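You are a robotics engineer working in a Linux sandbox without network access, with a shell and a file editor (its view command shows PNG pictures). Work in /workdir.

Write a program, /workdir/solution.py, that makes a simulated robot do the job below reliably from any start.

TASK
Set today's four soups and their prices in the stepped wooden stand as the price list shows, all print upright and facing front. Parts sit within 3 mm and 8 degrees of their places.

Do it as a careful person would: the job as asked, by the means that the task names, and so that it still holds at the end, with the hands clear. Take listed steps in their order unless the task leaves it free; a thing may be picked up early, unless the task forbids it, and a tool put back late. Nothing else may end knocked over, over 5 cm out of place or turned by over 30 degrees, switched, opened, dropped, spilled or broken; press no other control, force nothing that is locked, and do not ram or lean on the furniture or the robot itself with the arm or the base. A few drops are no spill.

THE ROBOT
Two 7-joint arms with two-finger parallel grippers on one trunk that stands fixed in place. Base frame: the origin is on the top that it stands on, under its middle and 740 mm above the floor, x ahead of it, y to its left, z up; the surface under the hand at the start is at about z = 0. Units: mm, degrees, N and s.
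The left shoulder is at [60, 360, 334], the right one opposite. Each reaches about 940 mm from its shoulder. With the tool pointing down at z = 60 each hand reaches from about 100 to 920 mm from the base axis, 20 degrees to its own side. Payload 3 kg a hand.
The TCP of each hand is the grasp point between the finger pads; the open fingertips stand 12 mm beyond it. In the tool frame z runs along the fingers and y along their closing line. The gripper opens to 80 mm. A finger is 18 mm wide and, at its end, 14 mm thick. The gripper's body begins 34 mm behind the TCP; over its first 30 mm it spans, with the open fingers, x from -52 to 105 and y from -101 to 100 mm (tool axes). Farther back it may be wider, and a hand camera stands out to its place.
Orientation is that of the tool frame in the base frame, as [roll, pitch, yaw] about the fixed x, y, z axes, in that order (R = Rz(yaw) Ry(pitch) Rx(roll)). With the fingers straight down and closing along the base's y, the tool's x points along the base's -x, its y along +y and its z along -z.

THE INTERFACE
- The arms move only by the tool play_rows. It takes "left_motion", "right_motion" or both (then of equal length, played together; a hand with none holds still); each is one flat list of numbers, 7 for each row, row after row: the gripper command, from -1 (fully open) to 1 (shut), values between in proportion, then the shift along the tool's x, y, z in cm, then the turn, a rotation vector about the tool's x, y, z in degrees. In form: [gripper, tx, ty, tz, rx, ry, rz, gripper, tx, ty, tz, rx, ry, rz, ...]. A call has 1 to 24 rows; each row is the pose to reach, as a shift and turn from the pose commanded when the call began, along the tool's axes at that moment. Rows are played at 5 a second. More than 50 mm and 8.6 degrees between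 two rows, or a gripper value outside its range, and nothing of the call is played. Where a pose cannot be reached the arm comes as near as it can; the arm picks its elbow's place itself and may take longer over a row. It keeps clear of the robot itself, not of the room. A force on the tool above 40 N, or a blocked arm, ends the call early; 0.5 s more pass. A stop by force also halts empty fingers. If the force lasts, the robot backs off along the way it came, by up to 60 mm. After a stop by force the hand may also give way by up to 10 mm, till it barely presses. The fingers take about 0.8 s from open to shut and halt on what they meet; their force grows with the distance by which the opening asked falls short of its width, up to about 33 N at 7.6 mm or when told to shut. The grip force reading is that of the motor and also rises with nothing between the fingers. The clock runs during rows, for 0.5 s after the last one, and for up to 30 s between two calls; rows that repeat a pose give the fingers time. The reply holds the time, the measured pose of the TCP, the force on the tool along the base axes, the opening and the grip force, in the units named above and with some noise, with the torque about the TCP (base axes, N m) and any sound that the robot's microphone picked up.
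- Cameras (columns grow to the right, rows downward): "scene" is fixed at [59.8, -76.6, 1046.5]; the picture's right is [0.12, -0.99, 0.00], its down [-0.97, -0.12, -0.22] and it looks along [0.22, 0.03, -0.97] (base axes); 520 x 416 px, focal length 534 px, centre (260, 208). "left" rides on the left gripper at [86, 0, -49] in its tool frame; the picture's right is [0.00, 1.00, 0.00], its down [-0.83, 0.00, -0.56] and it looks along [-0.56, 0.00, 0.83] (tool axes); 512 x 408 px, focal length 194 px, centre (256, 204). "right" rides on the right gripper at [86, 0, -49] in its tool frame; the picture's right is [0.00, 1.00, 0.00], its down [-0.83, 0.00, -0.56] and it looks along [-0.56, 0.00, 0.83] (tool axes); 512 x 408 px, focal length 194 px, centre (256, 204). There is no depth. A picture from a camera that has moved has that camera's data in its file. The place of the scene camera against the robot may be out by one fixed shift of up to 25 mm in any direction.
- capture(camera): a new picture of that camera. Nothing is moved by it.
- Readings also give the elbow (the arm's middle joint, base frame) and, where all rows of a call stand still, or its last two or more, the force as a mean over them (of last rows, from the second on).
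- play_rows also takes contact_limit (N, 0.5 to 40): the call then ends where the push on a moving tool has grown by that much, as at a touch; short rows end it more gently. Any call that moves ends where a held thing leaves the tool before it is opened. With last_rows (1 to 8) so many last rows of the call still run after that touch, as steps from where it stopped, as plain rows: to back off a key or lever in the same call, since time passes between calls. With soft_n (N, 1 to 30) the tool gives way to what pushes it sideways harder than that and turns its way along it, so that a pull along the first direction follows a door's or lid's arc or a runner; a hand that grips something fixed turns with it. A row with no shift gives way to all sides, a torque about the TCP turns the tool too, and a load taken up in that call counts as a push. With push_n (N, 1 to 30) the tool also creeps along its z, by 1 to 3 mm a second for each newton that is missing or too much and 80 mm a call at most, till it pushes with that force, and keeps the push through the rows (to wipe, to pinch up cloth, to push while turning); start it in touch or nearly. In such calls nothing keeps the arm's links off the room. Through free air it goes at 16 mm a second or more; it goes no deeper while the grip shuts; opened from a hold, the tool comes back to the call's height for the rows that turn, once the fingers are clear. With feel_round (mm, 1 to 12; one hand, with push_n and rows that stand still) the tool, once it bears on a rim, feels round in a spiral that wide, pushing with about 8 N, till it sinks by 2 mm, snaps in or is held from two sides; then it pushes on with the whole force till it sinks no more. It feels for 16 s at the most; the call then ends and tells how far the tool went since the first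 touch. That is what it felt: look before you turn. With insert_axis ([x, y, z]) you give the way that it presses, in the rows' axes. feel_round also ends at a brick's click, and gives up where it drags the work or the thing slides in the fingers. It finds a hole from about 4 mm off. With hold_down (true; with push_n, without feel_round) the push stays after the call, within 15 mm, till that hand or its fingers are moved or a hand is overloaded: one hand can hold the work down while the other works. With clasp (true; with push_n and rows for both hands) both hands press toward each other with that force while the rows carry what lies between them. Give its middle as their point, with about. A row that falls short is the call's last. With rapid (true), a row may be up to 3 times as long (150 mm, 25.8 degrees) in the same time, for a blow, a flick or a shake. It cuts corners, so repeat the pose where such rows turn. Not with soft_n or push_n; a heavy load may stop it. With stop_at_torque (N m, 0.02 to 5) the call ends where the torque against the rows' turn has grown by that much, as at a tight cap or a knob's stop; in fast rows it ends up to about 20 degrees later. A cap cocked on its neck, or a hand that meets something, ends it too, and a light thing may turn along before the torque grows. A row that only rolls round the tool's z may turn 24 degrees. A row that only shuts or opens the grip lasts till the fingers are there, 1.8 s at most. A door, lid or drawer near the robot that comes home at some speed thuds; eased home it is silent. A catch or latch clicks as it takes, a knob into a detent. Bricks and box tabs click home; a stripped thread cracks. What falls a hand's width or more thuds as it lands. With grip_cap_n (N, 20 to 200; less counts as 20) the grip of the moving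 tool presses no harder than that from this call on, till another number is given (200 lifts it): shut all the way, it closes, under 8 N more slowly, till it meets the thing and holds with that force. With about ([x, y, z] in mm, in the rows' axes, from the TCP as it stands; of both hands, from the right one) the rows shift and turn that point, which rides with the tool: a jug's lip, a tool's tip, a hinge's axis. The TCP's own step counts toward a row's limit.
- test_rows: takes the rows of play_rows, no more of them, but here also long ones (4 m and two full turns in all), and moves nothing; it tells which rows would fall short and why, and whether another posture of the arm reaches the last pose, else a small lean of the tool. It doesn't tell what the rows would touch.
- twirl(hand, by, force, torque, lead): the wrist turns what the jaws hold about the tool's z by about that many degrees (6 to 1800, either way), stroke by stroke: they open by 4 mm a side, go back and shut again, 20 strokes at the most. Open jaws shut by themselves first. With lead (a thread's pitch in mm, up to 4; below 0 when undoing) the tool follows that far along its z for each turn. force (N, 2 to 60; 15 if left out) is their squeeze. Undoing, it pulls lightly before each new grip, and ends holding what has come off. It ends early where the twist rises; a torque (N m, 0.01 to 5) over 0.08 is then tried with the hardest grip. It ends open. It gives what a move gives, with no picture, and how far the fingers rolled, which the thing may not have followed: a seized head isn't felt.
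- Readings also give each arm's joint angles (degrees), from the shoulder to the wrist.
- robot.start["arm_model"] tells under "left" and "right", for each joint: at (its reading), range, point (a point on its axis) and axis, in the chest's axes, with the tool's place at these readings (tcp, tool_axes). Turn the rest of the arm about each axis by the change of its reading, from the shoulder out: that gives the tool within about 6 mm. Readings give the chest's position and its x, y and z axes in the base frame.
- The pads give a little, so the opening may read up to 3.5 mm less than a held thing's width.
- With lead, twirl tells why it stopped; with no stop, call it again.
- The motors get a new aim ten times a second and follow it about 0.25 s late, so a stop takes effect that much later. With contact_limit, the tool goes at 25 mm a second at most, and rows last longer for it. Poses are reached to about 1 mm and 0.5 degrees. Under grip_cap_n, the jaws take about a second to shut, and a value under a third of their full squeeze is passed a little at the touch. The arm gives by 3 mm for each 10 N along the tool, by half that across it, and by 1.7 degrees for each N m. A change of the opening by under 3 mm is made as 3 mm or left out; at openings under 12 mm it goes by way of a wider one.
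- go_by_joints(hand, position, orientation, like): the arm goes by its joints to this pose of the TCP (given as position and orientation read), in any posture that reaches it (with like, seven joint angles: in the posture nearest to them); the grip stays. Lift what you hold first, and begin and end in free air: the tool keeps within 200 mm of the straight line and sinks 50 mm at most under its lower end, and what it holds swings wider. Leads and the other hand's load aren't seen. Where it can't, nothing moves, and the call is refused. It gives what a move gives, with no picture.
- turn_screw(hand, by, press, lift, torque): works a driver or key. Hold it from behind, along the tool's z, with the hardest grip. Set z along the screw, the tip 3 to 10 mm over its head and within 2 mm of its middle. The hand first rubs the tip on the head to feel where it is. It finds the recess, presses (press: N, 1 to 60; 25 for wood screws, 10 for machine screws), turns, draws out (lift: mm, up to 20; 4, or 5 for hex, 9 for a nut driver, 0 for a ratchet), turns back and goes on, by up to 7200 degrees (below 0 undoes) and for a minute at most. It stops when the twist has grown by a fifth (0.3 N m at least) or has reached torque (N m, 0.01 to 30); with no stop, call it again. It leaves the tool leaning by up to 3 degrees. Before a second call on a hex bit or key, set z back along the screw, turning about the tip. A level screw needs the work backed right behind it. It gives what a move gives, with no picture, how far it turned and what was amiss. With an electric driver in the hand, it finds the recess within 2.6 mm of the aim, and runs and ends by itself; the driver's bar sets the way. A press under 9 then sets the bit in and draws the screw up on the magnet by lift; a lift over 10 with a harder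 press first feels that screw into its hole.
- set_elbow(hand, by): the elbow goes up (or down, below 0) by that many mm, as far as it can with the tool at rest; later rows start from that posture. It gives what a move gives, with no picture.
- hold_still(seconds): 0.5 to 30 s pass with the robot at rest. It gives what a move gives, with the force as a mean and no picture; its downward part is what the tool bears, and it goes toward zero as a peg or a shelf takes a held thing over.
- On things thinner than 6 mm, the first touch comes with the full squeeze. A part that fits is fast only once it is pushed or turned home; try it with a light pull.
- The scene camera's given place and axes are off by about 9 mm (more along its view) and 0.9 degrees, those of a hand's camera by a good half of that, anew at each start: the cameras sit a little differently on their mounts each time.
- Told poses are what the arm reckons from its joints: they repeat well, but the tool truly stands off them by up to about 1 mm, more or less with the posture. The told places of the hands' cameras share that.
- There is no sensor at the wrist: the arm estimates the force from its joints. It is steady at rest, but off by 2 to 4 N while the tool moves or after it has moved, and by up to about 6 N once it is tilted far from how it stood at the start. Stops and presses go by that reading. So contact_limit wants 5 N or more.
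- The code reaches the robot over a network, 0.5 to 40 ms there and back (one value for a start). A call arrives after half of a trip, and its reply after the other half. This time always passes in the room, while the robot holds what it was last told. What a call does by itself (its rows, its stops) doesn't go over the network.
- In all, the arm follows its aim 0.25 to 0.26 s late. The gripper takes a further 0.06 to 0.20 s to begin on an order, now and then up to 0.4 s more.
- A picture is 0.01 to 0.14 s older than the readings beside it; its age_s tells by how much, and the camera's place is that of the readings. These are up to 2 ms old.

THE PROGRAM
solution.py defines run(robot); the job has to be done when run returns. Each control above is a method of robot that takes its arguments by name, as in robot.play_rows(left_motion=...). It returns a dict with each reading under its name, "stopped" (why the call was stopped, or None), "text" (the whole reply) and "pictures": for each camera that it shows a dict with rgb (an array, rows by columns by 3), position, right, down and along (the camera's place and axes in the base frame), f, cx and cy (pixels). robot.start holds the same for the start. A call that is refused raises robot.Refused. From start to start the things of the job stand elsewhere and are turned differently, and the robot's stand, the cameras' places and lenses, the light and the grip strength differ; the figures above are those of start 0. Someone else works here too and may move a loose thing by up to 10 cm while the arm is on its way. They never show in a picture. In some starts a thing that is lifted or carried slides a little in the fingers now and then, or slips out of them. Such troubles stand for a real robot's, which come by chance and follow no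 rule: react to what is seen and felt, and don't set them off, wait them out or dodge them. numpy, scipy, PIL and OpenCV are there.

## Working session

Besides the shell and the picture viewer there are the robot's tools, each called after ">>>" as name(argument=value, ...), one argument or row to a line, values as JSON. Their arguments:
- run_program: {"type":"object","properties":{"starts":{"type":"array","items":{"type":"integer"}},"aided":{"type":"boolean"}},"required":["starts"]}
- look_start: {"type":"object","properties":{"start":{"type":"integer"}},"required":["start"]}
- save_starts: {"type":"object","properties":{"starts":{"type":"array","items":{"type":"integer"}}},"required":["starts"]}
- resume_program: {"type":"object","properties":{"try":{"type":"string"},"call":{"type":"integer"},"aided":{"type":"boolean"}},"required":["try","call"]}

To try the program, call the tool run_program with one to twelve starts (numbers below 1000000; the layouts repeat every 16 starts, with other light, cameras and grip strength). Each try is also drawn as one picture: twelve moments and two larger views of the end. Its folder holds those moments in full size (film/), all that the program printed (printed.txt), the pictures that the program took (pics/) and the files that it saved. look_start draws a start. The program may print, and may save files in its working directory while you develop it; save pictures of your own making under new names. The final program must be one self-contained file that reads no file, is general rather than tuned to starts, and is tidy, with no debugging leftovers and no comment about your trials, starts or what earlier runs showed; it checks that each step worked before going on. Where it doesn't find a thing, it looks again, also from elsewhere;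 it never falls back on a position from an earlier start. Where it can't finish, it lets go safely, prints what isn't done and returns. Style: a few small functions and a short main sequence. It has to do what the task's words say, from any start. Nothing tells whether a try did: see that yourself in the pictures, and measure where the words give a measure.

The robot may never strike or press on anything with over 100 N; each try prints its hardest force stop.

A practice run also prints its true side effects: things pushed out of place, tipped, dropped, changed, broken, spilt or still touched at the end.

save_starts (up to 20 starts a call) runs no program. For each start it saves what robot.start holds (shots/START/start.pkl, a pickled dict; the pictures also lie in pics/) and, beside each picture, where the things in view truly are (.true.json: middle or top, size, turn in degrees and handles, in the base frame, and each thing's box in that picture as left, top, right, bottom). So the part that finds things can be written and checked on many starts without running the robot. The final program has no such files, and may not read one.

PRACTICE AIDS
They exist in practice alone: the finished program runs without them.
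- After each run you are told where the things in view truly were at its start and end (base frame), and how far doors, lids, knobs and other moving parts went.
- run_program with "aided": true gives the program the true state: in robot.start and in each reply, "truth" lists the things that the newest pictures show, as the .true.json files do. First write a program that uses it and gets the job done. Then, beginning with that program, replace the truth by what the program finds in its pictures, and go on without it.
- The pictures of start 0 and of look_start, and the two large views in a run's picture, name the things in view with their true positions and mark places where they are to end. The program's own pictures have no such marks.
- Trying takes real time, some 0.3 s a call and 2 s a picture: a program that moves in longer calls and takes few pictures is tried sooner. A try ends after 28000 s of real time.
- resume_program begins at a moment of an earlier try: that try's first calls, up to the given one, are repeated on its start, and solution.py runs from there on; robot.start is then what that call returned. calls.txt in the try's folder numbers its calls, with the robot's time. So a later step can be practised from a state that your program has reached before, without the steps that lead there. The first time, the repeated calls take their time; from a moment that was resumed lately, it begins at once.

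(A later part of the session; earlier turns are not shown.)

View /workdir/dev/a.png

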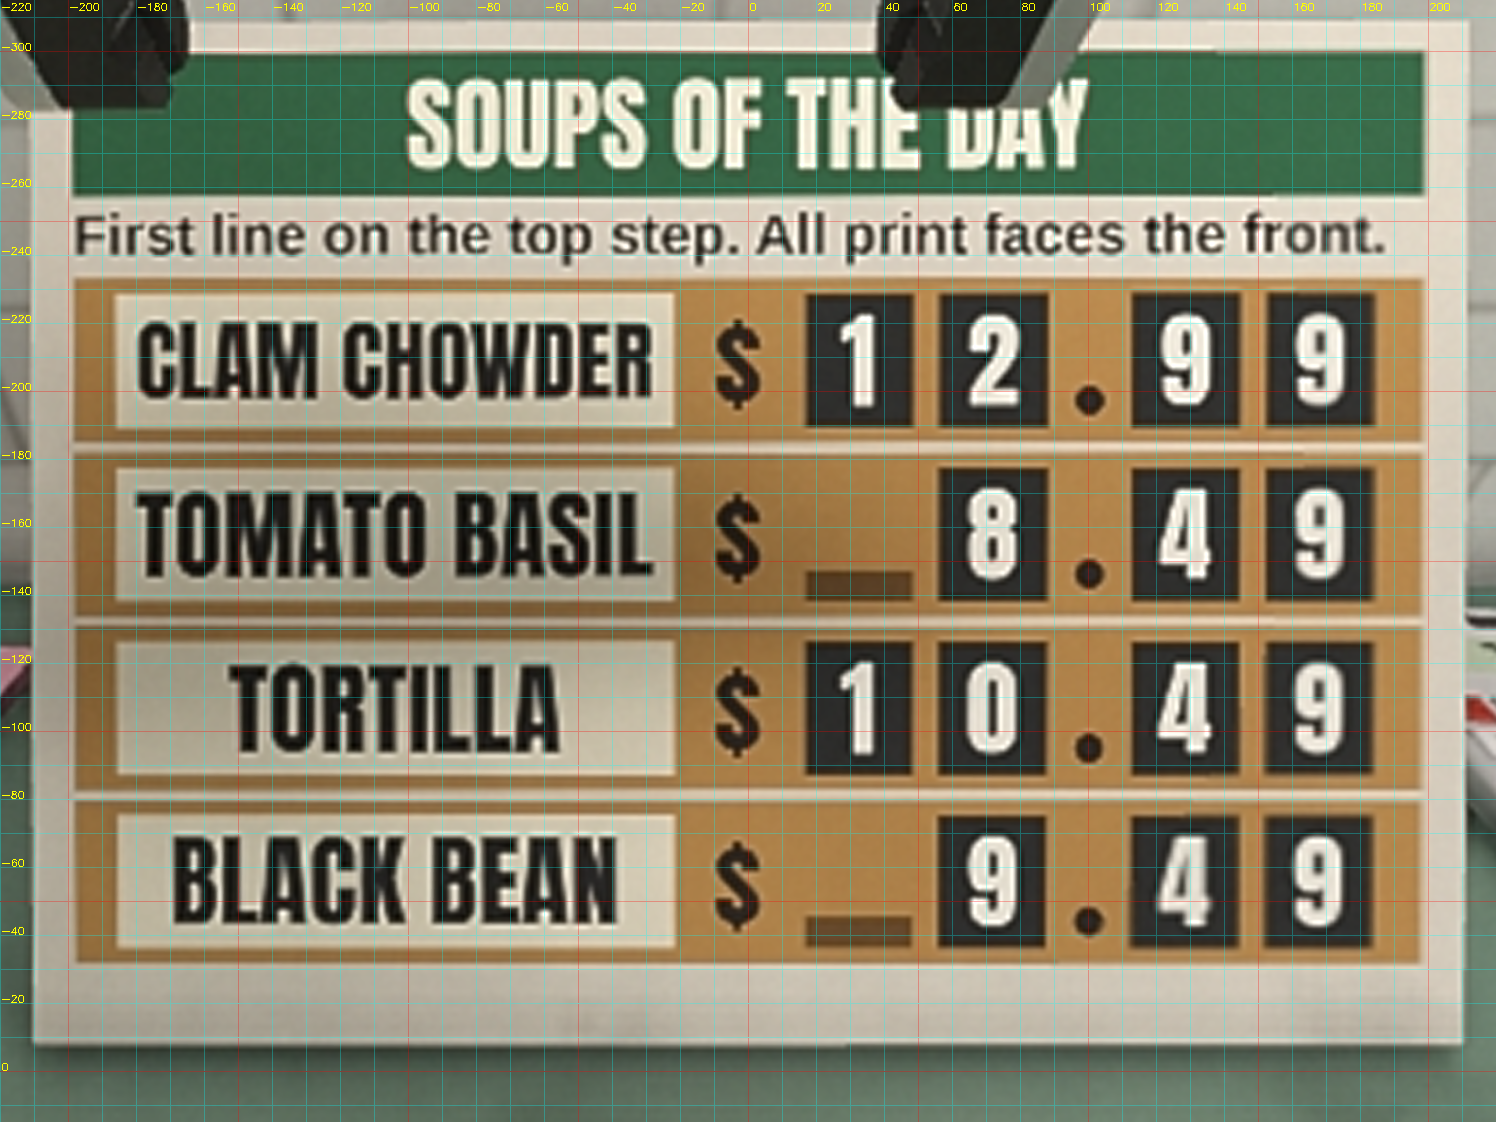

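```bash
cd /workdir && ls -la . src dev runs && cat src/a_geo.py src/b_arm.py
```

```text
.:
total 60
drwxr-xr-x  8 agent agent  4096 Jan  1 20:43 .
drwxr-xr-x 22 root  root   4096 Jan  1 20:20 ..
drwxr-xr-x  2 agent agent  4096 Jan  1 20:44 dev
drwxr-xr-x  2 agent agent  4096 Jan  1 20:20 pics
drwxr-xr-x 14 agent agent  4096 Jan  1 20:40 runs
drwxr-xr-x 18 agent agent  4096 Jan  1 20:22 shots
-rw-r--r--  1 agent agent 21419 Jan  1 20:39 solution.py
drwxr-xr-x  2 agent agent  4096 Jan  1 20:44 src
drwxr-xr-x  3 agent agent  4096 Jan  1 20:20 start0

dev:
total 3236
drwxr-xr-x 2 agent agent    4096 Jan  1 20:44 .
drwxr-xr-x 8 agent agent    4096 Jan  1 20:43 ..
-rw-r--r-- 1 agent agent 2145711 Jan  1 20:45 a.png
-rw-r--r-- 1 agent agent 1107465 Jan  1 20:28 b.png
-rw-r--r-- 1 agent agent    2468 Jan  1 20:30 base.py
-rw-r--r-- 1 agent agent    2366 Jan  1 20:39 collect.py
-rw-r--r-- 1 agent agent    1137 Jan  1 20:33 kin.py
-rw-r--r-- 1 agent agent    1456 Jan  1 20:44 ld.py
-rw-r--r-- 1 agent agent    9454 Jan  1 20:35 m.py
-rw-r--r-- 1 agent agent     669 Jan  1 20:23 mont.py
-rw-r--r-- 1 agent agent    1179 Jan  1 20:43 t1.py
-rw-r--r-- 1 agent agent    3044 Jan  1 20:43 t2.py
-rw-r--r-- 1 agent agent    1173 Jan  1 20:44 t3.py
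-rw-r--r-- 1 agent agent    1544 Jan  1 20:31 v.py

runs:
total 56
drwxr-xr-x 14 agent agent 4096 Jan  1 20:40 .
drwxr-xr-x  8 agent agent 4096 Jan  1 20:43 ..
drwxr-xr-x  3 agent agent 4096 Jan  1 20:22 002_start1
drwxr-xr-x  4 agent agent 4096 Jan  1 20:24 003_start0
drwxr-xr-x  4 agent agent 4096 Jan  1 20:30 004_start0
drwxr-xr-x  4 agent agent 4096 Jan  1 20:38 005_start0
drwxr-xr-x  4 agent agent 4096 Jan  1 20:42 006_start16
drwxr-xr-x  4 agent agent 4096 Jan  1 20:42 006_start17
drwxr-xr-x  4 agent agent 4096 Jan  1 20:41 006_start18
drwxr-xr-x  4 agent agent 4096 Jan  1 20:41 006_start19
drwxr-xr-x  4 agent agent 4096 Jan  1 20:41 006_start20
drwxr-xr-x  4 agent agent 4096 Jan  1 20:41 006_start21
drwxr-xr-x  4 agent agent 4096 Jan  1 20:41 006_start22
drwxr-xr-x  4 agent agent 4096 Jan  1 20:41 006_start23

src:
total 44
drwxr-xr-x 2 agent agent 4096 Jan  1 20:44 .
drwxr-xr-x 8 agent agent 4096 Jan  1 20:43 ..
-rw-r--r-- 1 agent agent 3341 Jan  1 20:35 a_geo.py
-rw-r--r-- 1 agent agent 6113 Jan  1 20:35 b_arm.py
-rw-r--r-- 1 agent agent 9599 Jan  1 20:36 c_rig.py
-rw-r--r-- 1 agent agent 6440 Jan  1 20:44 d_see.py
-rw-r--r-- 1 agent agent 1580 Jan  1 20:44 e_stand.py
"""Sets the day's soups and prices in the stepped stand as the price list shows.

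Lengths are in mm, angles in degrees, poses are 4 x 4 matrices in the base frame.
The frame of a part has x along its print, -y out of its front and z out of its top.
"""
import itertools
from types import SimpleNamespace

import cv2
import numpy as np
from PIL import Image, ImageDraw, ImageFont
from scipy import ndimage
from scipy.spatial.transform import Rotation


class Trouble(Exception):
    """A step did not work out."""


# ------------------------------------------------------------------ geometry

def turn(axis, degrees):
    """Poses turned about the coordinate axis 0, 1 or 2."""
    a = np.radians(np.asarray(degrees, float))
    i, j = (axis + 1) % 3, (axis + 2) % 3
    t = np.tile(np.eye(4), a.shape + (1, 1))
    t[..., i, i] = t[..., j, j] = np.cos(a)
    t[..., j, i], t[..., i, j] = np.sin(a), -np.sin(a)
    return t


def shift(x=0.0, y=0.0, z=0.0):
    t = np.eye(4)
    t[:3, 3] = x, y, z
    return t


def pose(position, axes):
    t = shift(*position)
    t[:3, :3] = axes
    return t


def twist(v):
    """The pose for a shift v[:3] and a rotation vector v[3:]."""
    return pose(v[:3], Rotation.from_rotvec(v[3:], degrees=True).as_matrix())


def between(a, b):
    """The shift and rotation vector that lead from pose a to pose b, in the axes of a."""
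    t = inverse(a) @ b
    return np.r_[t[:3, 3], Rotation.from_matrix(t[:3, :3]).as_rotvec(degrees=True)]


def apply(t, points):
    return np.asarray(points, float) @ t[..., :3, :3].swapaxes(-1, -2) + (t[:3, 3] if t.ndim == 2 else t[..., None, :3, 3])


def unit(v):
    return v / np.maximum(norm(v, axis=-1, keepdims=True), 1e-9)


def box(x, y, z, frame=np.eye(4)):
    """A box, as its middle's pose and its half sizes, from its three ranges in a frame."""
    ranges = np.array([x, y, z], float)
    return frame @ shift(*ranges.mean(1)), np.ptp(ranges, axis=1) / 2


def stack(boxes):
    return np.array([b[0] for b in boxes]), np.array([b[1] for b in boxes])


def point_gaps(points, poses, halves):
    """Signed distances from points (..., n, 3) to boxes (..., m): shape (..., n, m)."""
    offset = points[..., None, :, :] - poses[..., :, None, :3, 3]
    out = np.abs(offset @ poses[..., :3, :3]) - halves[:, None]
    return (norm(np.maximum(out, 0), axis=-1) + np.minimum(out.max(-1), 0)).swapaxes(-1, -2)


def box_gaps(poses, halves, obstacles, far=30.0):
    """For each set of moving boxes (n, k) the least gap of each box to the obstacles, up to far."""
    where, size = obstacles
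    gaps = np.full(poses.shape[:2], far)
    rough = point_gaps(poses[..., :3, 3], where, size) - norm(halves, axis=1)[:, None]
    n, k, m = np.nonzero(rough < far)
    a, b = poses[n, k, :3, :3].swapaxes(1, 2), where[m, :3, :3].swapaxes(1, 2)
    crossed = np.cross(a[:, :, None], b[:, None]).reshape(-1, 9, 3)
    crossed = np.where(norm(crossed, axis=2, keepdims=True) > 1e-3, unit(crossed), a[:, :1])
    axes = np.concatenate([a, b, crossed], 1)
    apart = np.abs(axes @ (poses[n, k, :3, 3] - where[m, :3, 3])[..., None])
    apart -= np.abs(axes @ a.swapaxes(1, 2)) @ halves[k, :, None] + np.abs(axes @ b.swapaxes(1, 2)) @ size[m, :, None]
    np.minimum.at(gaps, (n, k), apart.max(1)[:, 0])
    return gaps


inverse, norm = np.linalg.inv, np.linalg.norm


# ------------------------------------------------------------------ the robot's body

JOINT_AXES = 2, 1, 2, 1, 2, 1, 2
UPPER_ARM, FOREARM, WRIST = np.array([82.5, 0, 316]), np.array([-82.5, 0, 384]), np.array([-88.0, 0, 207])
LINK_BALLS = np.array([  # joint, middle, radius
    (0, 0, -62, 0, 64), (0, 0, 62, 0, 64), (2, 0, 0, 100, 64), (2, 0, 0, 170, 62), (2, 0, 0, 235, 62),
    (2, 45, 35, 285, 60), (3, 0, 52, 0, 60), (3, 0, -52, 0, 60), (3, -50, -30, 40, 60), (3, -82, 0, 100, 60),
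    (3, -82, 0, 160, 60), (4, 0, 35, -170, 52), (4, 0, 72, -120, 40), (4, 0, 80, -65, 42), (4, 0, 70, 0, 56),
    (4, 0, 5, 0, 56), (5, -88, 0, -30, 52), (5, -88, 0, 20, 52), (6, 0, 0, 65, 50)], float)
UPPER_BALLS, FORE_BALLS, WRIST_BALLS = slice(0, 5), slice(9, 14), slice(14, None)
FOOT_BALLS = np.array([(0, 0, -325, 77), (0, 0, -270, 73), (0, 0, -205, 66), (0, 0, -140, 62), (0, 0, -75, 68)], float)
MAST_BALLS = np.array([(-0.205 * (z - 100), 0, z, 24) for z in range(120, 850, 30)]
                      + [(-130, 0, z, 110) for z in (940, 1040)], float)
MAST_BOXES = [box((-115, 74), (-30, 30), (80, 114)), box((-38, 38), (-38, 38), (0, 90))] \
    + [box((-51, 51), (-28, 28), (0, 52), turn(2, a)) for a in (0, 60, 120)]
TIP = 12.0
FINGERS = 4  # the first so many of the hand's boxes


def hand_boxes(opening):
    """The gripper and its camera in the tool frame."""
    inner = opening / 2
    tips = [box((-9, 9), (s * inner, s * (inner + 14)), (-12, TIP)) for s in (-1, 1)]
    roots = [box((-11, 11), (s * (inner + 4), s * (inner + 27)), (-36, -12)) for s in (-1, 1)]
    return tips + roots + [box((-22, 22), (-102, 102), (-60, -34)), box((-31, 31), (-102, 102), (-125, -55)),
                           box((-54, -25), (-24, 24), (-90, -45)), box((25, 70), (-10, 10), (-104, -68)),
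                           box((64, 110), (-17, 17), (-90, -44)), box((-60, 60), (-90, 90), (-165, -115))]


class Arm:
    """Kinematics of one arm, and the state of its hand."""

    def __init__(self, name, start):
        model = start["arm_model"][name]
        mirror = np.sign(model["axis"][0][2])
        self.name = name
        self.shoulder = np.add(model["point"][0], start["chest position"])
        self.signs = np.array([mirror, 1] * 3 + [mirror])
        self.low, self.high = np.array(model["range"]).T
        self.rest = np.array([0, -5, 0, 55, 0, 85, 0.0])
        self.foot_balls = FOOT_BALLS + np.r_[self.shoulder, 0]
        foot = shift(*self.shoulder[:2])
        self.foot_boxes = [box((-160, 20), (-104, 104), (0, 20), foot), box((-150, 5), (-82, 82), (0, 115), foot)]
        self.mount_error = np.eye(4)
        self.opening = 80.0
        self.load = None

    def frames(self, q):
        """The poses after each joint and of the tool, for postures (n, 7): shape (n, 8, 4, 4)."""
        steps = self.shoulder, (0, 0, 0), (0, 0, 0), UPPER_ARM, FOREARM, (0, 0, 0), (WRIST[0], 0, 0)
        out = [np.eye(4)]
        for step, axis, angle in zip(steps, JOINT_AXES, (np.atleast_2d(q) * self.signs).T):
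            out.append(out[-1] @ shift(*step) @ turn(axis, angle))
        return np.stack(out[1:] + [out[-1] @ shift(z=WRIST[2])], 1)

    def tool(self, q):
        return self.frames(q)[0, -1]

    def balls(self, frames):
        links = frames[:, LINK_BALLS[:, 0].astype(int)]
        return (links[..., :3, :3] @ LINK_BALLS[:, 1:4, None])[..., 0] + links[..., :3, 3]

    def slack(self, q):
        return np.minimum(q - self.low, self.high - q)

    def postures(self, tool, step=4.0):
        """All postures that give this tool pose, sampled along the last joint."""
        q7 = np.repeat(np.arange(self.low[6], self.high[6], step) * self.signs[6], 2)
        r6 = (tool @ turn(2, -q7))[:, :3, :3]
        wrist = tool[:3, 3] - r6 @ WRIST - self.shoulder
        a, b = norm(UPPER_ARM), norm(FOREARM)
        bend = np.arctan2(*UPPER_ARM[::2]) - np.arctan2(*FOREARM[::2])
        with np.errstate(invalid="ignore"):
            q4 = np.degrees(bend + np.arccos(((wrist ** 2).sum(1) - a * a - b * b) / (2 * a * b)))
            in4, in6 = turn(1, -q4)[:, :3, :3] @ UPPER_ARM + FOREARM, (wrist[:, None] @ r6)[:, 0]
            q5 = np.degrees(np.arcsin(-in6[:, 1] / in4[:, 0]))
            q5[1::2] = 180 - q5[1::2]
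            q6 = np.degrees(np.arctan2(in4[:, 0] * np.cos(np.radians(q5)), in4[:, 2]) - np.arctan2(in6[:, 0], in6[:, 2]))
            r3 = r6 @ (turn(1, -q6) @ turn(2, -q5) @ turn(1, -q4))[:, :3, :3]
            q1, q2, q3 = np.degrees([np.arctan2(r3[:, 1, 2], r3[:, 0, 2]), np.arccos(r3[:, 2, 2]),
                                     np.arctan2(r3[:, 2, 1], -r3[:, 2, 0])])
            q = np.r_[np.c_[q1, q2, q3, q4, q5, q6, q7], np.c_[q1 + 180, -q2, q3 + 180, q4, q5, q6, q7]] * self.signs
            q = (q - self.low) % 360 + self.low
            return q[self.slack(q).min(1) > 0]

    def follow(self, q, tool):
        """The postures through which a straight move of the tool leads, or None where it can't."""
        begin = self.tool(q)
        way = between(begin, tool)
        path = [np.array(q, float)]
        for part in np.linspace(0, 1, 3 + int(max(norm(way[:3]) / 25, norm(way[3:]) / 8)))[1:]:
            goal, q = begin @ twist(way * part), path[-1]
            for _ in range(3):
                frames = self.frames(q)[0]
                axes = frames[np.arange(7), :3, JOINT_AXES] * self.signs[:, None]
                jacobian = np.c_[np.radians(np.cross(axes, frames[7, :3, 3] - frames[:7, :3, 3])), axes].T
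                error = (between(frames[7], goal).reshape(2, 3) @ frames[7, :3, :3].T).ravel()
                q = q + jacobian.T @ np.linalg.solve(jacobian @ jacobian.T + 1e-3 * np.eye(6), error)
            if self.slack(q).min() < 1 or np.abs(error).max() > 0.5 or np.abs(q - path[-1]).max() > 30:
                return None
            path.append(q)

    def strain(self, q):
        """How awkward postures are."""
        near_end = (np.maximum(18 - self.slack(q), 0) ** 2).sum(-1) / 4
        return near_end + np.abs(q) @ [0.15, 0.15, 0.25, 0, 0.35, 0, 0] + 2 * np.maximum(60 - q[..., 3], 0)
```

```bash
cd /workdir && cat src/c_rig.py src/d_see.py src/e_stand.py
```

```text
# ------------------------------------------------------------------ moving

DOWN = np.diag([-1.0, 1, -1, 1])
CAMERA_PLACE = np.array([86.0, 0, -49])
GAZE = 20.0  # the middle of a hand camera's free view leans so far from the tool's z
TRAVEL_GAP = 12.0


class Rig:
    """The robot with its latest readings, moved so that it keeps clear of what is known to be there."""

    def __init__(self, robot, world):
        self.robot, self.world, self.reading = robot, world, robot.start
        self.arms = [Arm(name, robot.start) for name in ("right", "left")]
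        self.random = np.random.default_rng(0)

    def call(self, control, **arguments):
        try:
            self.reading = getattr(self.robot, control)(**arguments)
        except self.robot.Refused as refusal:
            raise Trouble(f"{control} was refused: {refusal}")
        return self.reading["stopped"]

    def other(self, arm):
        return self.arms[arm is self.arms[0]]

    def joints(self, arm):
        return np.array(self.reading[arm.name + "_joint angles"])

    def tool(self, arm):
        axes = Rotation.from_euler("xyz", self.reading[arm.name + "_orientation"], degrees=True).as_matrix()
        return pose(self.reading[arm.name + "_position"], axes)

    def scene(self, arm, opening=None, load=None, without=(), as_is=False):
        """What an arm carries and what it has to avoid; the other arm is taken as resting unless as_is."""
        other = self.other(arm)
        frames = other.frames(self.joints(other) if as_is else other.rest)
        boxes = self.world.boxes(without) + MAST_BOXES + arm.foot_boxes + other.foot_boxes
        boxes += [(frames[0, -1] @ where, half) for where, half in hand_boxes(80)]
        balls = np.r_[MAST_BALLS, other.foot_balls, np.c_[other.balls(frames)[0], LINK_BALLS[:, 4]]]
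        hand = hand_boxes(arm.opening if opening is None else opening) + ([load] if load else [])
        return SimpleNamespace(boxes=stack(boxes), balls=balls, hand=stack(hand))

    def hand_gaps(self, arm, tools, scene):
        """The room to spare around the hand at these tool poses."""
        poses, halves = tools[:, None] @ scene.hand[0], scene.hand[1]
        balls = np.r_[scene.balls, arm.foot_balls]
        to_balls = (point_gaps(balls[:, :3], poses, halves) - balls[:, 3:]).min((1, 2))
        return np.minimum(box_gaps(poses, halves, scene.boxes).min(1), to_balls)

    def link_gaps(self, arm, q, scene):
        """The room to spare around the arm's links in these postures."""
        frames = arm.frames(q)
        middles, radii = arm.balls(frames), LINK_BALLS[:, 4]

        def to_balls(mine, others, sizes):
            return (norm(middles[:, mine, None] - others, axis=-1) - radii[mine, None] - sizes).min((1, 2))

        def to_hand(mine):
            gaps = point_gaps(middles[:, mine], frames[:, -1:] @ scene.hand[0], scene.hand[1])
            return (gaps - radii[mine, None]).min((1, 2))

        return np.min([(point_gaps(middles, *scene.boxes) - radii[:, None]).min((1, 2)),
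                       to_balls(slice(None), scene.balls[:, :3], scene.balls[:, 3]) - 10,
                       to_balls(slice(11, None), arm.foot_balls[:, :3], arm.foot_balls[:, 3]),
                       to_balls(WRIST_BALLS, middles[:, None, UPPER_BALLS], radii[UPPER_BALLS]),
                       to_hand(UPPER_BALLS), to_hand(FORE_BALLS) + 10], 0)

    def gaps(self, arm, q, scene):
        return np.minimum(self.hand_gaps(arm, arm.frames(q)[:, -1], scene), self.link_gaps(arm, q, scene))

    def postures(self, arm, tool, scene, gap=TRAVEL_GAP):
        """The free postures for a tool pose, easiest first, with their costs."""
        q = arm.postures(tool)
        q = q[arm.slack(q).min(1) > 3]
        if not len(q):
            return q, np.zeros(0)
        gaps = self.link_gaps(arm, q, scene)
        costs = arm.strain(q) + np.maximum(40 - gaps, 0)
        order = [i for i in np.argsort(costs) if gaps[i] > gap]
        return q[order], costs[order]

    def route(self, arm, goal, scene):
        """Postures to pass on a free way to the goal posture."""
        begin = self.joints(arm)
        need = min(TRAVEL_GAP, self.gaps(arm, [begin, goal], scene).min() - 0.5)

        def free(a, b):
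            q = np.linspace(a, b, 3 + int(np.abs(b - a).max() / 3))
            return all(self.gaps(arm, q[first::4], scene).min() > need for first in (2, 0, 1, 3) if first < len(q))

        def raised(q):
            paths = [arm.follow(q, shift(z=z) @ arm.tool(q)) for z in (70, 150)]
            return [path[-1] for path in paths if path is not None]

        if free(begin, goal):
            return [goal]
        trees = [(begin, [])], [(goal, [goal])]
        seeds = raised(begin) + raised(goal) + [(begin + goal) / 2 + [0, -20, 0, -10, 0, 0, 0]]
        for count in range(400):
            spread = 10 + count / 6
            q = seeds[count] if count < len(seeds) else self.random.normal(
                begin + (goal - begin) * self.random.uniform() + [0, -15, 0, -15, 0, 0, 0], spread)
            if arm.slack(q).min() < 3 or self.gaps(arm, q, scene)[0] <= need:
                continue
            joined = [next((way + [q] for end, way in sorted(tree, key=lambda node: norm(node[0] - q))[:2]
                            if free(end, q)), None) for tree in trees]
            if all(joined):
                way = [begin] + joined[0] + joined[1][-2::-1]
                for i in range(len(way) - 2, 0, -1):
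                    if free(way[i - 1], way[i + 1]):
                        del way[i]
                return way[1:]
            for tree, way in zip(trees, joined):
                if way:
                    tree.append((q, way))
        raise Trouble(f"no free way for the {arm.name} arm")

    def hop(self, arm, a, b):
        """Go by the joints from posture a to b, in legs that keep the tool near a straight line."""
        places = arm.frames(np.linspace(a, b, 9))[:, -1, :3, 3]
        bow = norm(places - np.linspace(places[0], places[-1], 9), axis=1).max()
        if bow > 140 or places[:, 2].min() < places[::8, 2].min() - 35:
            self.hop(arm, a, (a + b) / 2)
            return self.hop(arm, (a + b) / 2, b)
        tool = arm.tool(b)
        stopped = self.call("go_by_joints", hand=arm.name, position=tool[:3, 3].tolist(), like=b.tolist(),
                            orientation=Rotation.from_matrix(tool[:3, :3]).as_euler("xyz", degrees=True).tolist())
        if stopped:
            raise Trouble(stopped)

    def travel(self, arm, goal):
        """Bring the arm through free air into a posture, after the other one has made room."""
        other = self.other(arm)
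        if goal is not arm.rest:
            self.rest(other)
        load = arm.load and (arm.load.in_hand, arm.load.half)
        for q in self.route(arm, goal, self.scene(arm, load=load, as_is=True)):
            self.hop(arm, self.joints(arm), q)

    def rest(self, arm):
        if norm(self.tool(arm)[:3, 3] - arm.tool(arm.rest)[:3, 3]) > 30:
            self.travel(arm, arm.rest)

    def rows(self, arm, goal, stride):
        way = between(self.tool(arm), goal)
        count = int(min(24, np.ceil(max(norm(way[:3]) / stride, norm(way[3:]) / 6, 1))))
        return [value for part in np.linspace(0, 1, count + 1)[1:]
                for value in (1 - arm.opening / 40, *(way[:3] * part / 10).tolist(), *(way[3:] * part).tolist())]

    def slide(self, arm, goal, stride=30.0, **limits):
        """Move the tool straight to a pose; tells why it was stopped, if it was."""
        return self.call("play_rows", **{arm.name + "_motion": self.rows(arm, goal, stride)}, **limits)

    def can_slide(self, arm, goal):
        reply = self.robot.test_rows(**{arm.name + "_motion": self.rows(arm, goal, 30.0)})
        return "fall short" not in reply["text"]

    def grip(self, arm, opening):
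        arm.opening = float(opening)
        self.call("play_rows", **{arm.name + "_motion": [1 - arm.opening / 40, 0, 0, 0, 0, 0, 0] * 2})
        return self.reading[arm.name + "_opening"]

    def picture(self, arm):
        shot = self.robot.capture(camera=arm.name)["pictures"][arm.name]
        return View(shot, arm, self.tool(arm))

    def look(self, target, distances, slants, yaws, arms=None):
        """Take a picture of a point from the easiest of these viewpoints; None if there is none."""
        options = []
        for arm in arms or self.arms:
            scene, now = self.scene(arm), self.joints(arm)
            for rank, (distance, slant) in enumerate(itertools.product(distances, slants)):
                for yaw in yaws:
                    tool = viewpoint(target, distance, slant, yaw)
                    if self.hand_gaps(arm, tool[None], scene)[0] > TRAVEL_GAP + 3:
                        q, costs = self.postures(arm, tool, scene)
                        costs = costs + 15 * rank + 0.1 * np.abs(q - now).sum(1)
                        options += [(costs.min(), arm, q[costs.argmin()])] if len(q) else []
        for _, arm, q in sorted(options, key=lambda option: option[0])[:3]:
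            try:
                self.travel(arm, q)
                return self.picture(arm)
            except Trouble as trouble:
                print("viewpoint given up:", trouble)


def viewpoint(target, distance, slant, yaw):
    """The tool pose whose camera sees the target while looking toward yaw, slant degrees off the vertical."""
    tool = turn(2, yaw) @ DOWN @ turn(1, GAZE - slant)
    gaze = turn(1, -GAZE)[:3, 2]
    return shift(*target) @ tool @ shift(*(-distance * gaze - CAMERA_PLACE))


# ------------------------------------------------------------------ seeing

class View:
    """A picture of a hand camera."""

    def __init__(self, shot, arm, tool):
        axes = Rotation.from_matrix(np.array([shot["right"], shot["down"], shot["along"]], float).T).as_matrix()
        self.told, self.arm, self.tool = pose(shot["position"], axes), arm, tool
        self.focal, self.centre = shot["f"], np.array([shot["cx"], shot["cy"]]) - 0.5
        self.size = np.array(shot["rgb"].shape[1::-1])
        self.opening = arm.opening
        self.balls = np.zeros((0, 4))
        rgb = cv2.GaussianBlur(np.asarray(shot["rgb"], np.float32), (0, 0), 0.5)
        self.rgb = rgb
        self.grey = rgb.mean(2)
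        self.redness = (rgb[..., 0] - rgb[..., 1]) / (rgb[..., 0] + rgb[..., 1] + 30)
        self.light = np.log(self.grey + 10)

    @property
    def camera(self):
        return self.told @ self.arm.mount_error

    def project(self, points, camera=None):
        local = apply(inverse(self.camera if camera is None else camera), points)
        return self.centre + self.focal * local[..., :2] / np.maximum(local[..., 2:], 1e-3)

    def sample(self, image, pixels):
        return ndimage.map_coordinates(image, [pixels[..., 1], pixels[..., 0]], order=1, mode="nearest")

    def sees(self, points, boxes=(), border=3):
        """Which points lie in the picture and are hidden neither by the robot nor by these boxes."""
        pixels, eye = self.project(points), self.camera[:3, 3]
        seen = ((pixels > border) & (pixels < self.size - 1 - border)).all(-1)
        hand = [(self.tool @ where, half + 2) for where, half in hand_boxes(self.opening)[:6]]
        seen[seen] = ~hidden(eye, points[seen], hand + list(boxes), self.balls)
        return seen


def hidden(eye, points, boxes, balls):
    """Which points are hidden from the eye by boxes or balls."""
    rays = points - eye
    blocked = np.zeros(len(points), bool)
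    for where, half in boxes:
        begin, along = (eye - where[:3, 3]) @ where[:3, :3], rays @ where[:3, :3] + 1e-9
        a, b = (-half - begin) / along, (half - begin) / along
        enter, leave = np.minimum(a, b).max(1), np.maximum(a, b).min(1)
        blocked |= (enter < leave) & (enter > 0) & (enter < 1 - 1.5 / norm(rays, axis=1))
    if len(balls):
        ahead = unit(rays) @ (balls[:, :3] - eye).T
        aside = ((balls[:, :3] - eye) ** 2).sum(1) - ahead ** 2
        blocked |= ((aside < balls[:, 3] ** 2) & (ahead > 0) & (ahead < norm(rays, axis=1)[:, None])).any(1)
    return blocked


def outline(corners, spacing, inset=2.0):
    """Points along a polygon, each with its direction: shape (n, 2, 3)."""
    corners, out = np.array(corners, float), []
    for a, b in zip(corners[:-1], corners[1:]):
        length = norm(b - a)
        out += [(a + unit(b - a) * s, unit(b - a)) for s in np.linspace(inset, length - inset, 1 + int(length / spacing))]
    return np.array(out)


def rectangle(x, y, z, spacing):
    """The outline of a level rectangle, anticlockwise seen from above."""
    return outline([(x[i], y[j], z) for i, j in ((0, 0), (1, 0), (1, 1), (0, 1), (0, 0))], spacing)


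def find_edges(view, image, edges, reach, least):
    """Search across model edges for a rise of the image to their left; gives pixels, normals and which were found."""
    pixels = view.project(edges[:, 0])
    along = unit(view.project(edges[:, 0] + 0.5 * edges[:, 1]) - pixels)
    normals = np.c_[along[:, 1], -along[:, 0]]
    steps = np.arange(-reach - 1, reach + 1.01, 0.5)
    lines = pixels[:, None] + steps[:, None] * normals[:, None]
    profile = np.mean([view.sample(image, lines + s * along[:, None]) for s in (-1, 0, 1)], 0)
    rise, steps = (profile[:, 2:] - profile[:, :-2]), steps[1:-1]
    peaks = (rise[:, 1:-1] >= rise[:, :-2]) & (rise[:, 1:-1] > rise[:, 2:]) & (rise[:, 1:-1] > least)
    best = 1 + (peaks * np.sqrt(np.abs(rise[:, 1:-1])) * np.exp(-(steps[1:-1] / reach) ** 2)).argmax(1)
    a, b, c = (rise[np.arange(len(best)), best + k] for k in (-1, 0, 1))
    offset = steps[best] + 0.25 * np.clip((a - c) / np.minimum(a - 2 * b + c, -1e-9), -1, 1)
    return pixels + offset[:, None] * normals, normals, peaks.any(1)


def fit(where, spread, views, model, reaches, arms=()):
    """Fit a pose, and the camera mounts of these arms, to the edges in the views.

    spread tells how far each of the pose's six freedoms may be off. model(view, pose) lists the visible edges
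    as (image, edges in the thing's frame, least rise). Gives the pose and the share of edges that agree with it.
    """
    spread = np.r_[np.maximum(spread, 1e-4), np.tile([5, 5, 5, 0.6, 0.6, 0.6], len(arms))]
    x = np.r_[np.zeros(6), *[between(np.eye(4), arm.mount_error) for arm in arms]]

    def misses(x, matches):
        mounts = {arm: twist(x[6 * i + 6:6 * i + 12]) for i, arm in enumerate(arms)}
        placed = where @ twist(x[:6])
        return np.concatenate([((view.project(apply(placed, points), view.told @ mounts.get(view.arm, view.arm.mount_error))
                                 - pixels) * normals).sum(1) for view, points, pixels, normals in matches])

    for reach in reaches:
        placed, matches, count = where @ twist(x[:6]), [], 0
        for view in views:
            for image, edges, least in model(view, placed):
                if len(edges):
                    moved = np.stack([apply(placed, edges[:, 0]), edges[:, 1] @ placed[:3, :3].T], 1)
                    pixels, normals, found = find_edges(view, image, moved, reach, least)
                    matches.append((view, edges[found, 0], pixels[found], normals[found]))
                    count += len(edges)
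        if sum(len(match[1]) for match in matches) < 6:
            return placed, 0.0
        miss = misses(x, matches)
        slopes = np.array([(misses(x + 0.01 * e, matches) - miss) / 0.01 for e in np.eye(len(x))]).T
        step = np.zeros(len(x))
        for scale in np.geomspace(reach, max(reach / 5, 0.4), 6):
            weights = 1 / (1 + ((miss + slopes @ step) / scale) ** 2) ** 2
            step = -np.linalg.solve(slopes.T * weights @ slopes + np.diag(spread ** -2),
                                    slopes.T * weights @ miss + x / spread ** 2)
        x += step
        for i, arm in enumerate(arms):
            arm.mount_error = twist(x[6 * i + 6:6 * i + 12])
    return where @ twist(x[:6]), (np.abs(miss + slopes @ step) < 1).sum() / count


# ------------------------------------------------------------------ the stand

BLOCK, BAR = np.array([12.0, 8, 18]), np.array([62.5, 8, 18])  # half sizes
STAND_HALF_LENGTH, POCKET_DEPTH = 151.0, 10.0
STEP_FRONTS, STEP_TOPS = np.array([-100.0, -50, 0, 50]), np.array([22.0, 42, 62, 82])
POCKET_X, POCKET_Y = (-78.6, 25.0, 55.0, 97.9, 127.9), STEP_FRONTS + 17.1
STEP_EDGES = np.concatenate([rectangle((-151.5, 151.5), (y - 0.4, y + 50.4), z, 8) for y, z in zip(STEP_FRONTS, STEP_TOPS)])
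POCKET_EDGES = np.concatenate([rectangle((x - half, x + half), (y + 8.75, y - 8.75), z, 7)
                               for y, z in zip(POCKET_Y, STEP_TOPS) for x, half in zip(POCKET_X, [63] + [12.5] * 4)])


def stand_boxes(stand):
    return [box((-STAND_HALF_LENGTH, STAND_HALF_LENGTH), (y, 100), (0, z), stand) for y, z in zip(STEP_FRONTS, STEP_TOPS)]


def stand_model(things=(), pockets=True):
    """The stand's edges for fit(): its outline against the table and the pockets' rims."""
    def model(view, stand):
        steps, eye = stand_boxes(stand), view.camera[:3, 3]
        screens = steps + list(things) + MAST_BOXES
        beside = apply(stand, STEP_EDGES[:, 0] + 3 * np.cross(STEP_EDGES[:, 1], [0, 0, 1]))
        behind = eye + (beside - eye) * eye[2] / (eye[2] - beside[:, 2:])
        free = view.sees(apply(stand, STEP_EDGES[:, 0]), screens) & ~hidden(eye, behind, steps, ())
        rims = view.sees(apply(stand, POCKET_EDGES[:, 0]), screens) & pockets
        return [(view.redness, STEP_EDGES[free], 0.02), (view.light, POCKET_EDGES[rims], 0.04)]
    return model
```

```bash
cd /workdir && cat dev/ld.py dev/collect.py dev/mont.py
```

```text
import sys,glob,pickle,time; sys.path.insert(0,'/workdir/dev')
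import numpy as np,cv2
from mont import mont
from v import grid
np.set_printoptions(suppress=True,precision=2,linewidth=170)
def load_src(upto=None):
    import types
    m=types.ModuleType('m'); 
    for f in sorted(glob.glob('/workdir/src/*.py')): exec(compile(open(f).read(),f,'exec'),m.__dict__)
    return m
m=load_src(); globals().update({k:v for k,v in m.__dict__.items() if not k.startswith('__')})
def data(path):
    d=pickle.load(open(path,'rb')); arms={h:Arm(h,d['start']) for h in('left','right')}; V=[]
    for s in d['log']:
        if s['name']!='scene':
            v=View(s,arms[s['name']],s['tool']); v.tag=s['tag']; v.raw=s['rgb']; V.append(v)
    return d,arms,V
def tpose(t): return shift(*t['centre'])@turn(2,t['yaw'])
def rectv(v,T,w,h,s,img=None):
    a,b=np.meshgrid((np.arange(int(w*s))+.5)/s-w/2,h/2-(np.arange(int(h*s))+.5)/s)
    p=v.project(apply(T,np.stack([a,b,0*a],-1))).astype(np.float32)
    return cv2.remap(v.raw[...,::-1].copy() if img is None else img,p[...,0],p[...,1],cv2.INTER_CUBIC)
def calibrated(s,run='006'):
    d,arms,V=data(f'/workdir/runs/{run}_start{s}/log.pkl'); T=shift(z=-44)@tpose(d['truth'][0])
    S=[v for v in V if v.tag in('stand','over')]
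    T,_=fit(T,[20,20,0,0,0,5],S,stand_model(pockets=False),[12,8,5,3],list(arms.values()))
    T,sh=fit(T,[20,20,0,0,0,5],S,stand_model(),[2,2,2],list(arms.values()))
    return d,arms,V,T,sh
import pickle, time
class View:
    def __init__(s,shot,arm,tool): s.d=dict(shot,name=arm.name,tool=tool)
class W:
    def __init__(s,st):
        s.b=[box((-70,900),(-1500,1500),(-100,0)),box((730,900),(-1500,1500),(0,2000)),box((-900,900),(540,900),(0,2000)),box((0,900),(-1500,-620),(0,330)),box((0,700),(-700,600),(0,40))]
        s.b+=[box((-151,151),(-100,100),(0,90),shift(*st['centre'][:2])@turn(2,st['yaw'])), box((0,200),(-500,500),(0,330),shift(480)@turn(1,22))]
    def boxes(s,without=()): return list(s.b)
def run(robot):
    st=[t for t in robot.start['truth'] if t['name']=='price stand'][0]
    rig=Rig(robot,W(st)); R,L=rig.arms; log=[]; truth=list(robot.start['truth'])
    oc=rig.call
    def call(control,**kw):
        t=time.time(); t0=rig.reading['time']; q0=rig.joints(R if kw.get('hand')=='right' else L); r=oc(control,**kw)
        if control=='go_by_joints':
            q=np.array(rig.reading[kw['hand']+'_joint angles']); 0 and print('go',kw['hand'],'dq',np.round(np.array(kw['like'])-q0),'err',np.round(q-kw['like'],1),'dt',round(rig.reading['time']-t0,1),r)
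        return r
    rig.call=call
    rows=[float(v) for k in range(1,5) for v in (-1,2*k,0,-4*k,0,0,0)]
    rig.call('play_rows',left_motion=rows,right_motion=rows)
    def snap(tag,*a,**k):
        t=time.process_time(); v=rig.look(*a,**k); v or print(tag,'none')
        if v: log.append(dict(v.d,tag=tag))
    c=np.array(st['centre'][:2]+[55.])
    rng=np.random.default_rng(int(abs(c[0]*c[1])))
    for arm,sg in ((L,1),(R,-1)):
        snap('over',(360,sg*200,0),[480],[0,10],[0,-20,20],[arm])
        snap('over',(200,sg*330,0),[430,480],[0,10,20],[180,160,200],[arm])
        for yaw,sl in ((0,25),(90,0),(180,15),(270,0)):
            snap('stand',c,[240,290],[sl,15],[yaw,yaw-25,yaw+25],[arm])
        snap('list',(600,c[1],110),[260,300],[45],[0],[arm])
        mine=[t for t in truth[1:] if (t['centre'][1]>c[1]-130)==(sg>0) and 'price' not in t['name']]
        for i in rng.permutation(len(mine))[:5]:
            t=mine[i]; y=t['yaw']+90
            snap('part',t['centre'],[160,200,250],[25,10,40],[y,y-30,y+30],[arm])
    for a in rig.arms: rig.rest(a)
    log.append(dict(robot.capture(camera='scene')['pictures']['scene'],name='scene',tag='scene'))
    pickle.dump(dict(log=log,truth=truth,start={k:v for k,v in robot.start.items()}),open('log.pkl','wb'))
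import cv2,numpy as np,sys
def mont(files,cols,out,scale=1):
    ims=[cv2.imread(f) if isinstance(f,str) else f for f in files]
    h=max(i.shape[0] for i in ims);w=max(i.shape[1] for i in ims)
    rows=(len(ims)+cols-1)//cols
    M=np.zeros((rows*h,cols*w,3),np.uint8)
    for k,i in enumerate(ims):
        if i.ndim==2: i=cv2.cvtColor(i,cv2.COLOR_GRAY2BGR)
        M[k//cols*h:k//cols*h+i.shape[0],k%cols*w:k%cols*w+i.shape[1]]=i
    if scale!=1: M=cv2.resize(M,None,fx=scale,fy=scale,interpolation=cv2.INTER_CUBIC if scale>1 else cv2.INTER_AREA)
    cv2.imwrite(out,M)
if __name__=='__main__':
    mont(sys.argv[4:],int(sys.argv[2]),sys.argv[1],float(sys.argv[3]))
```

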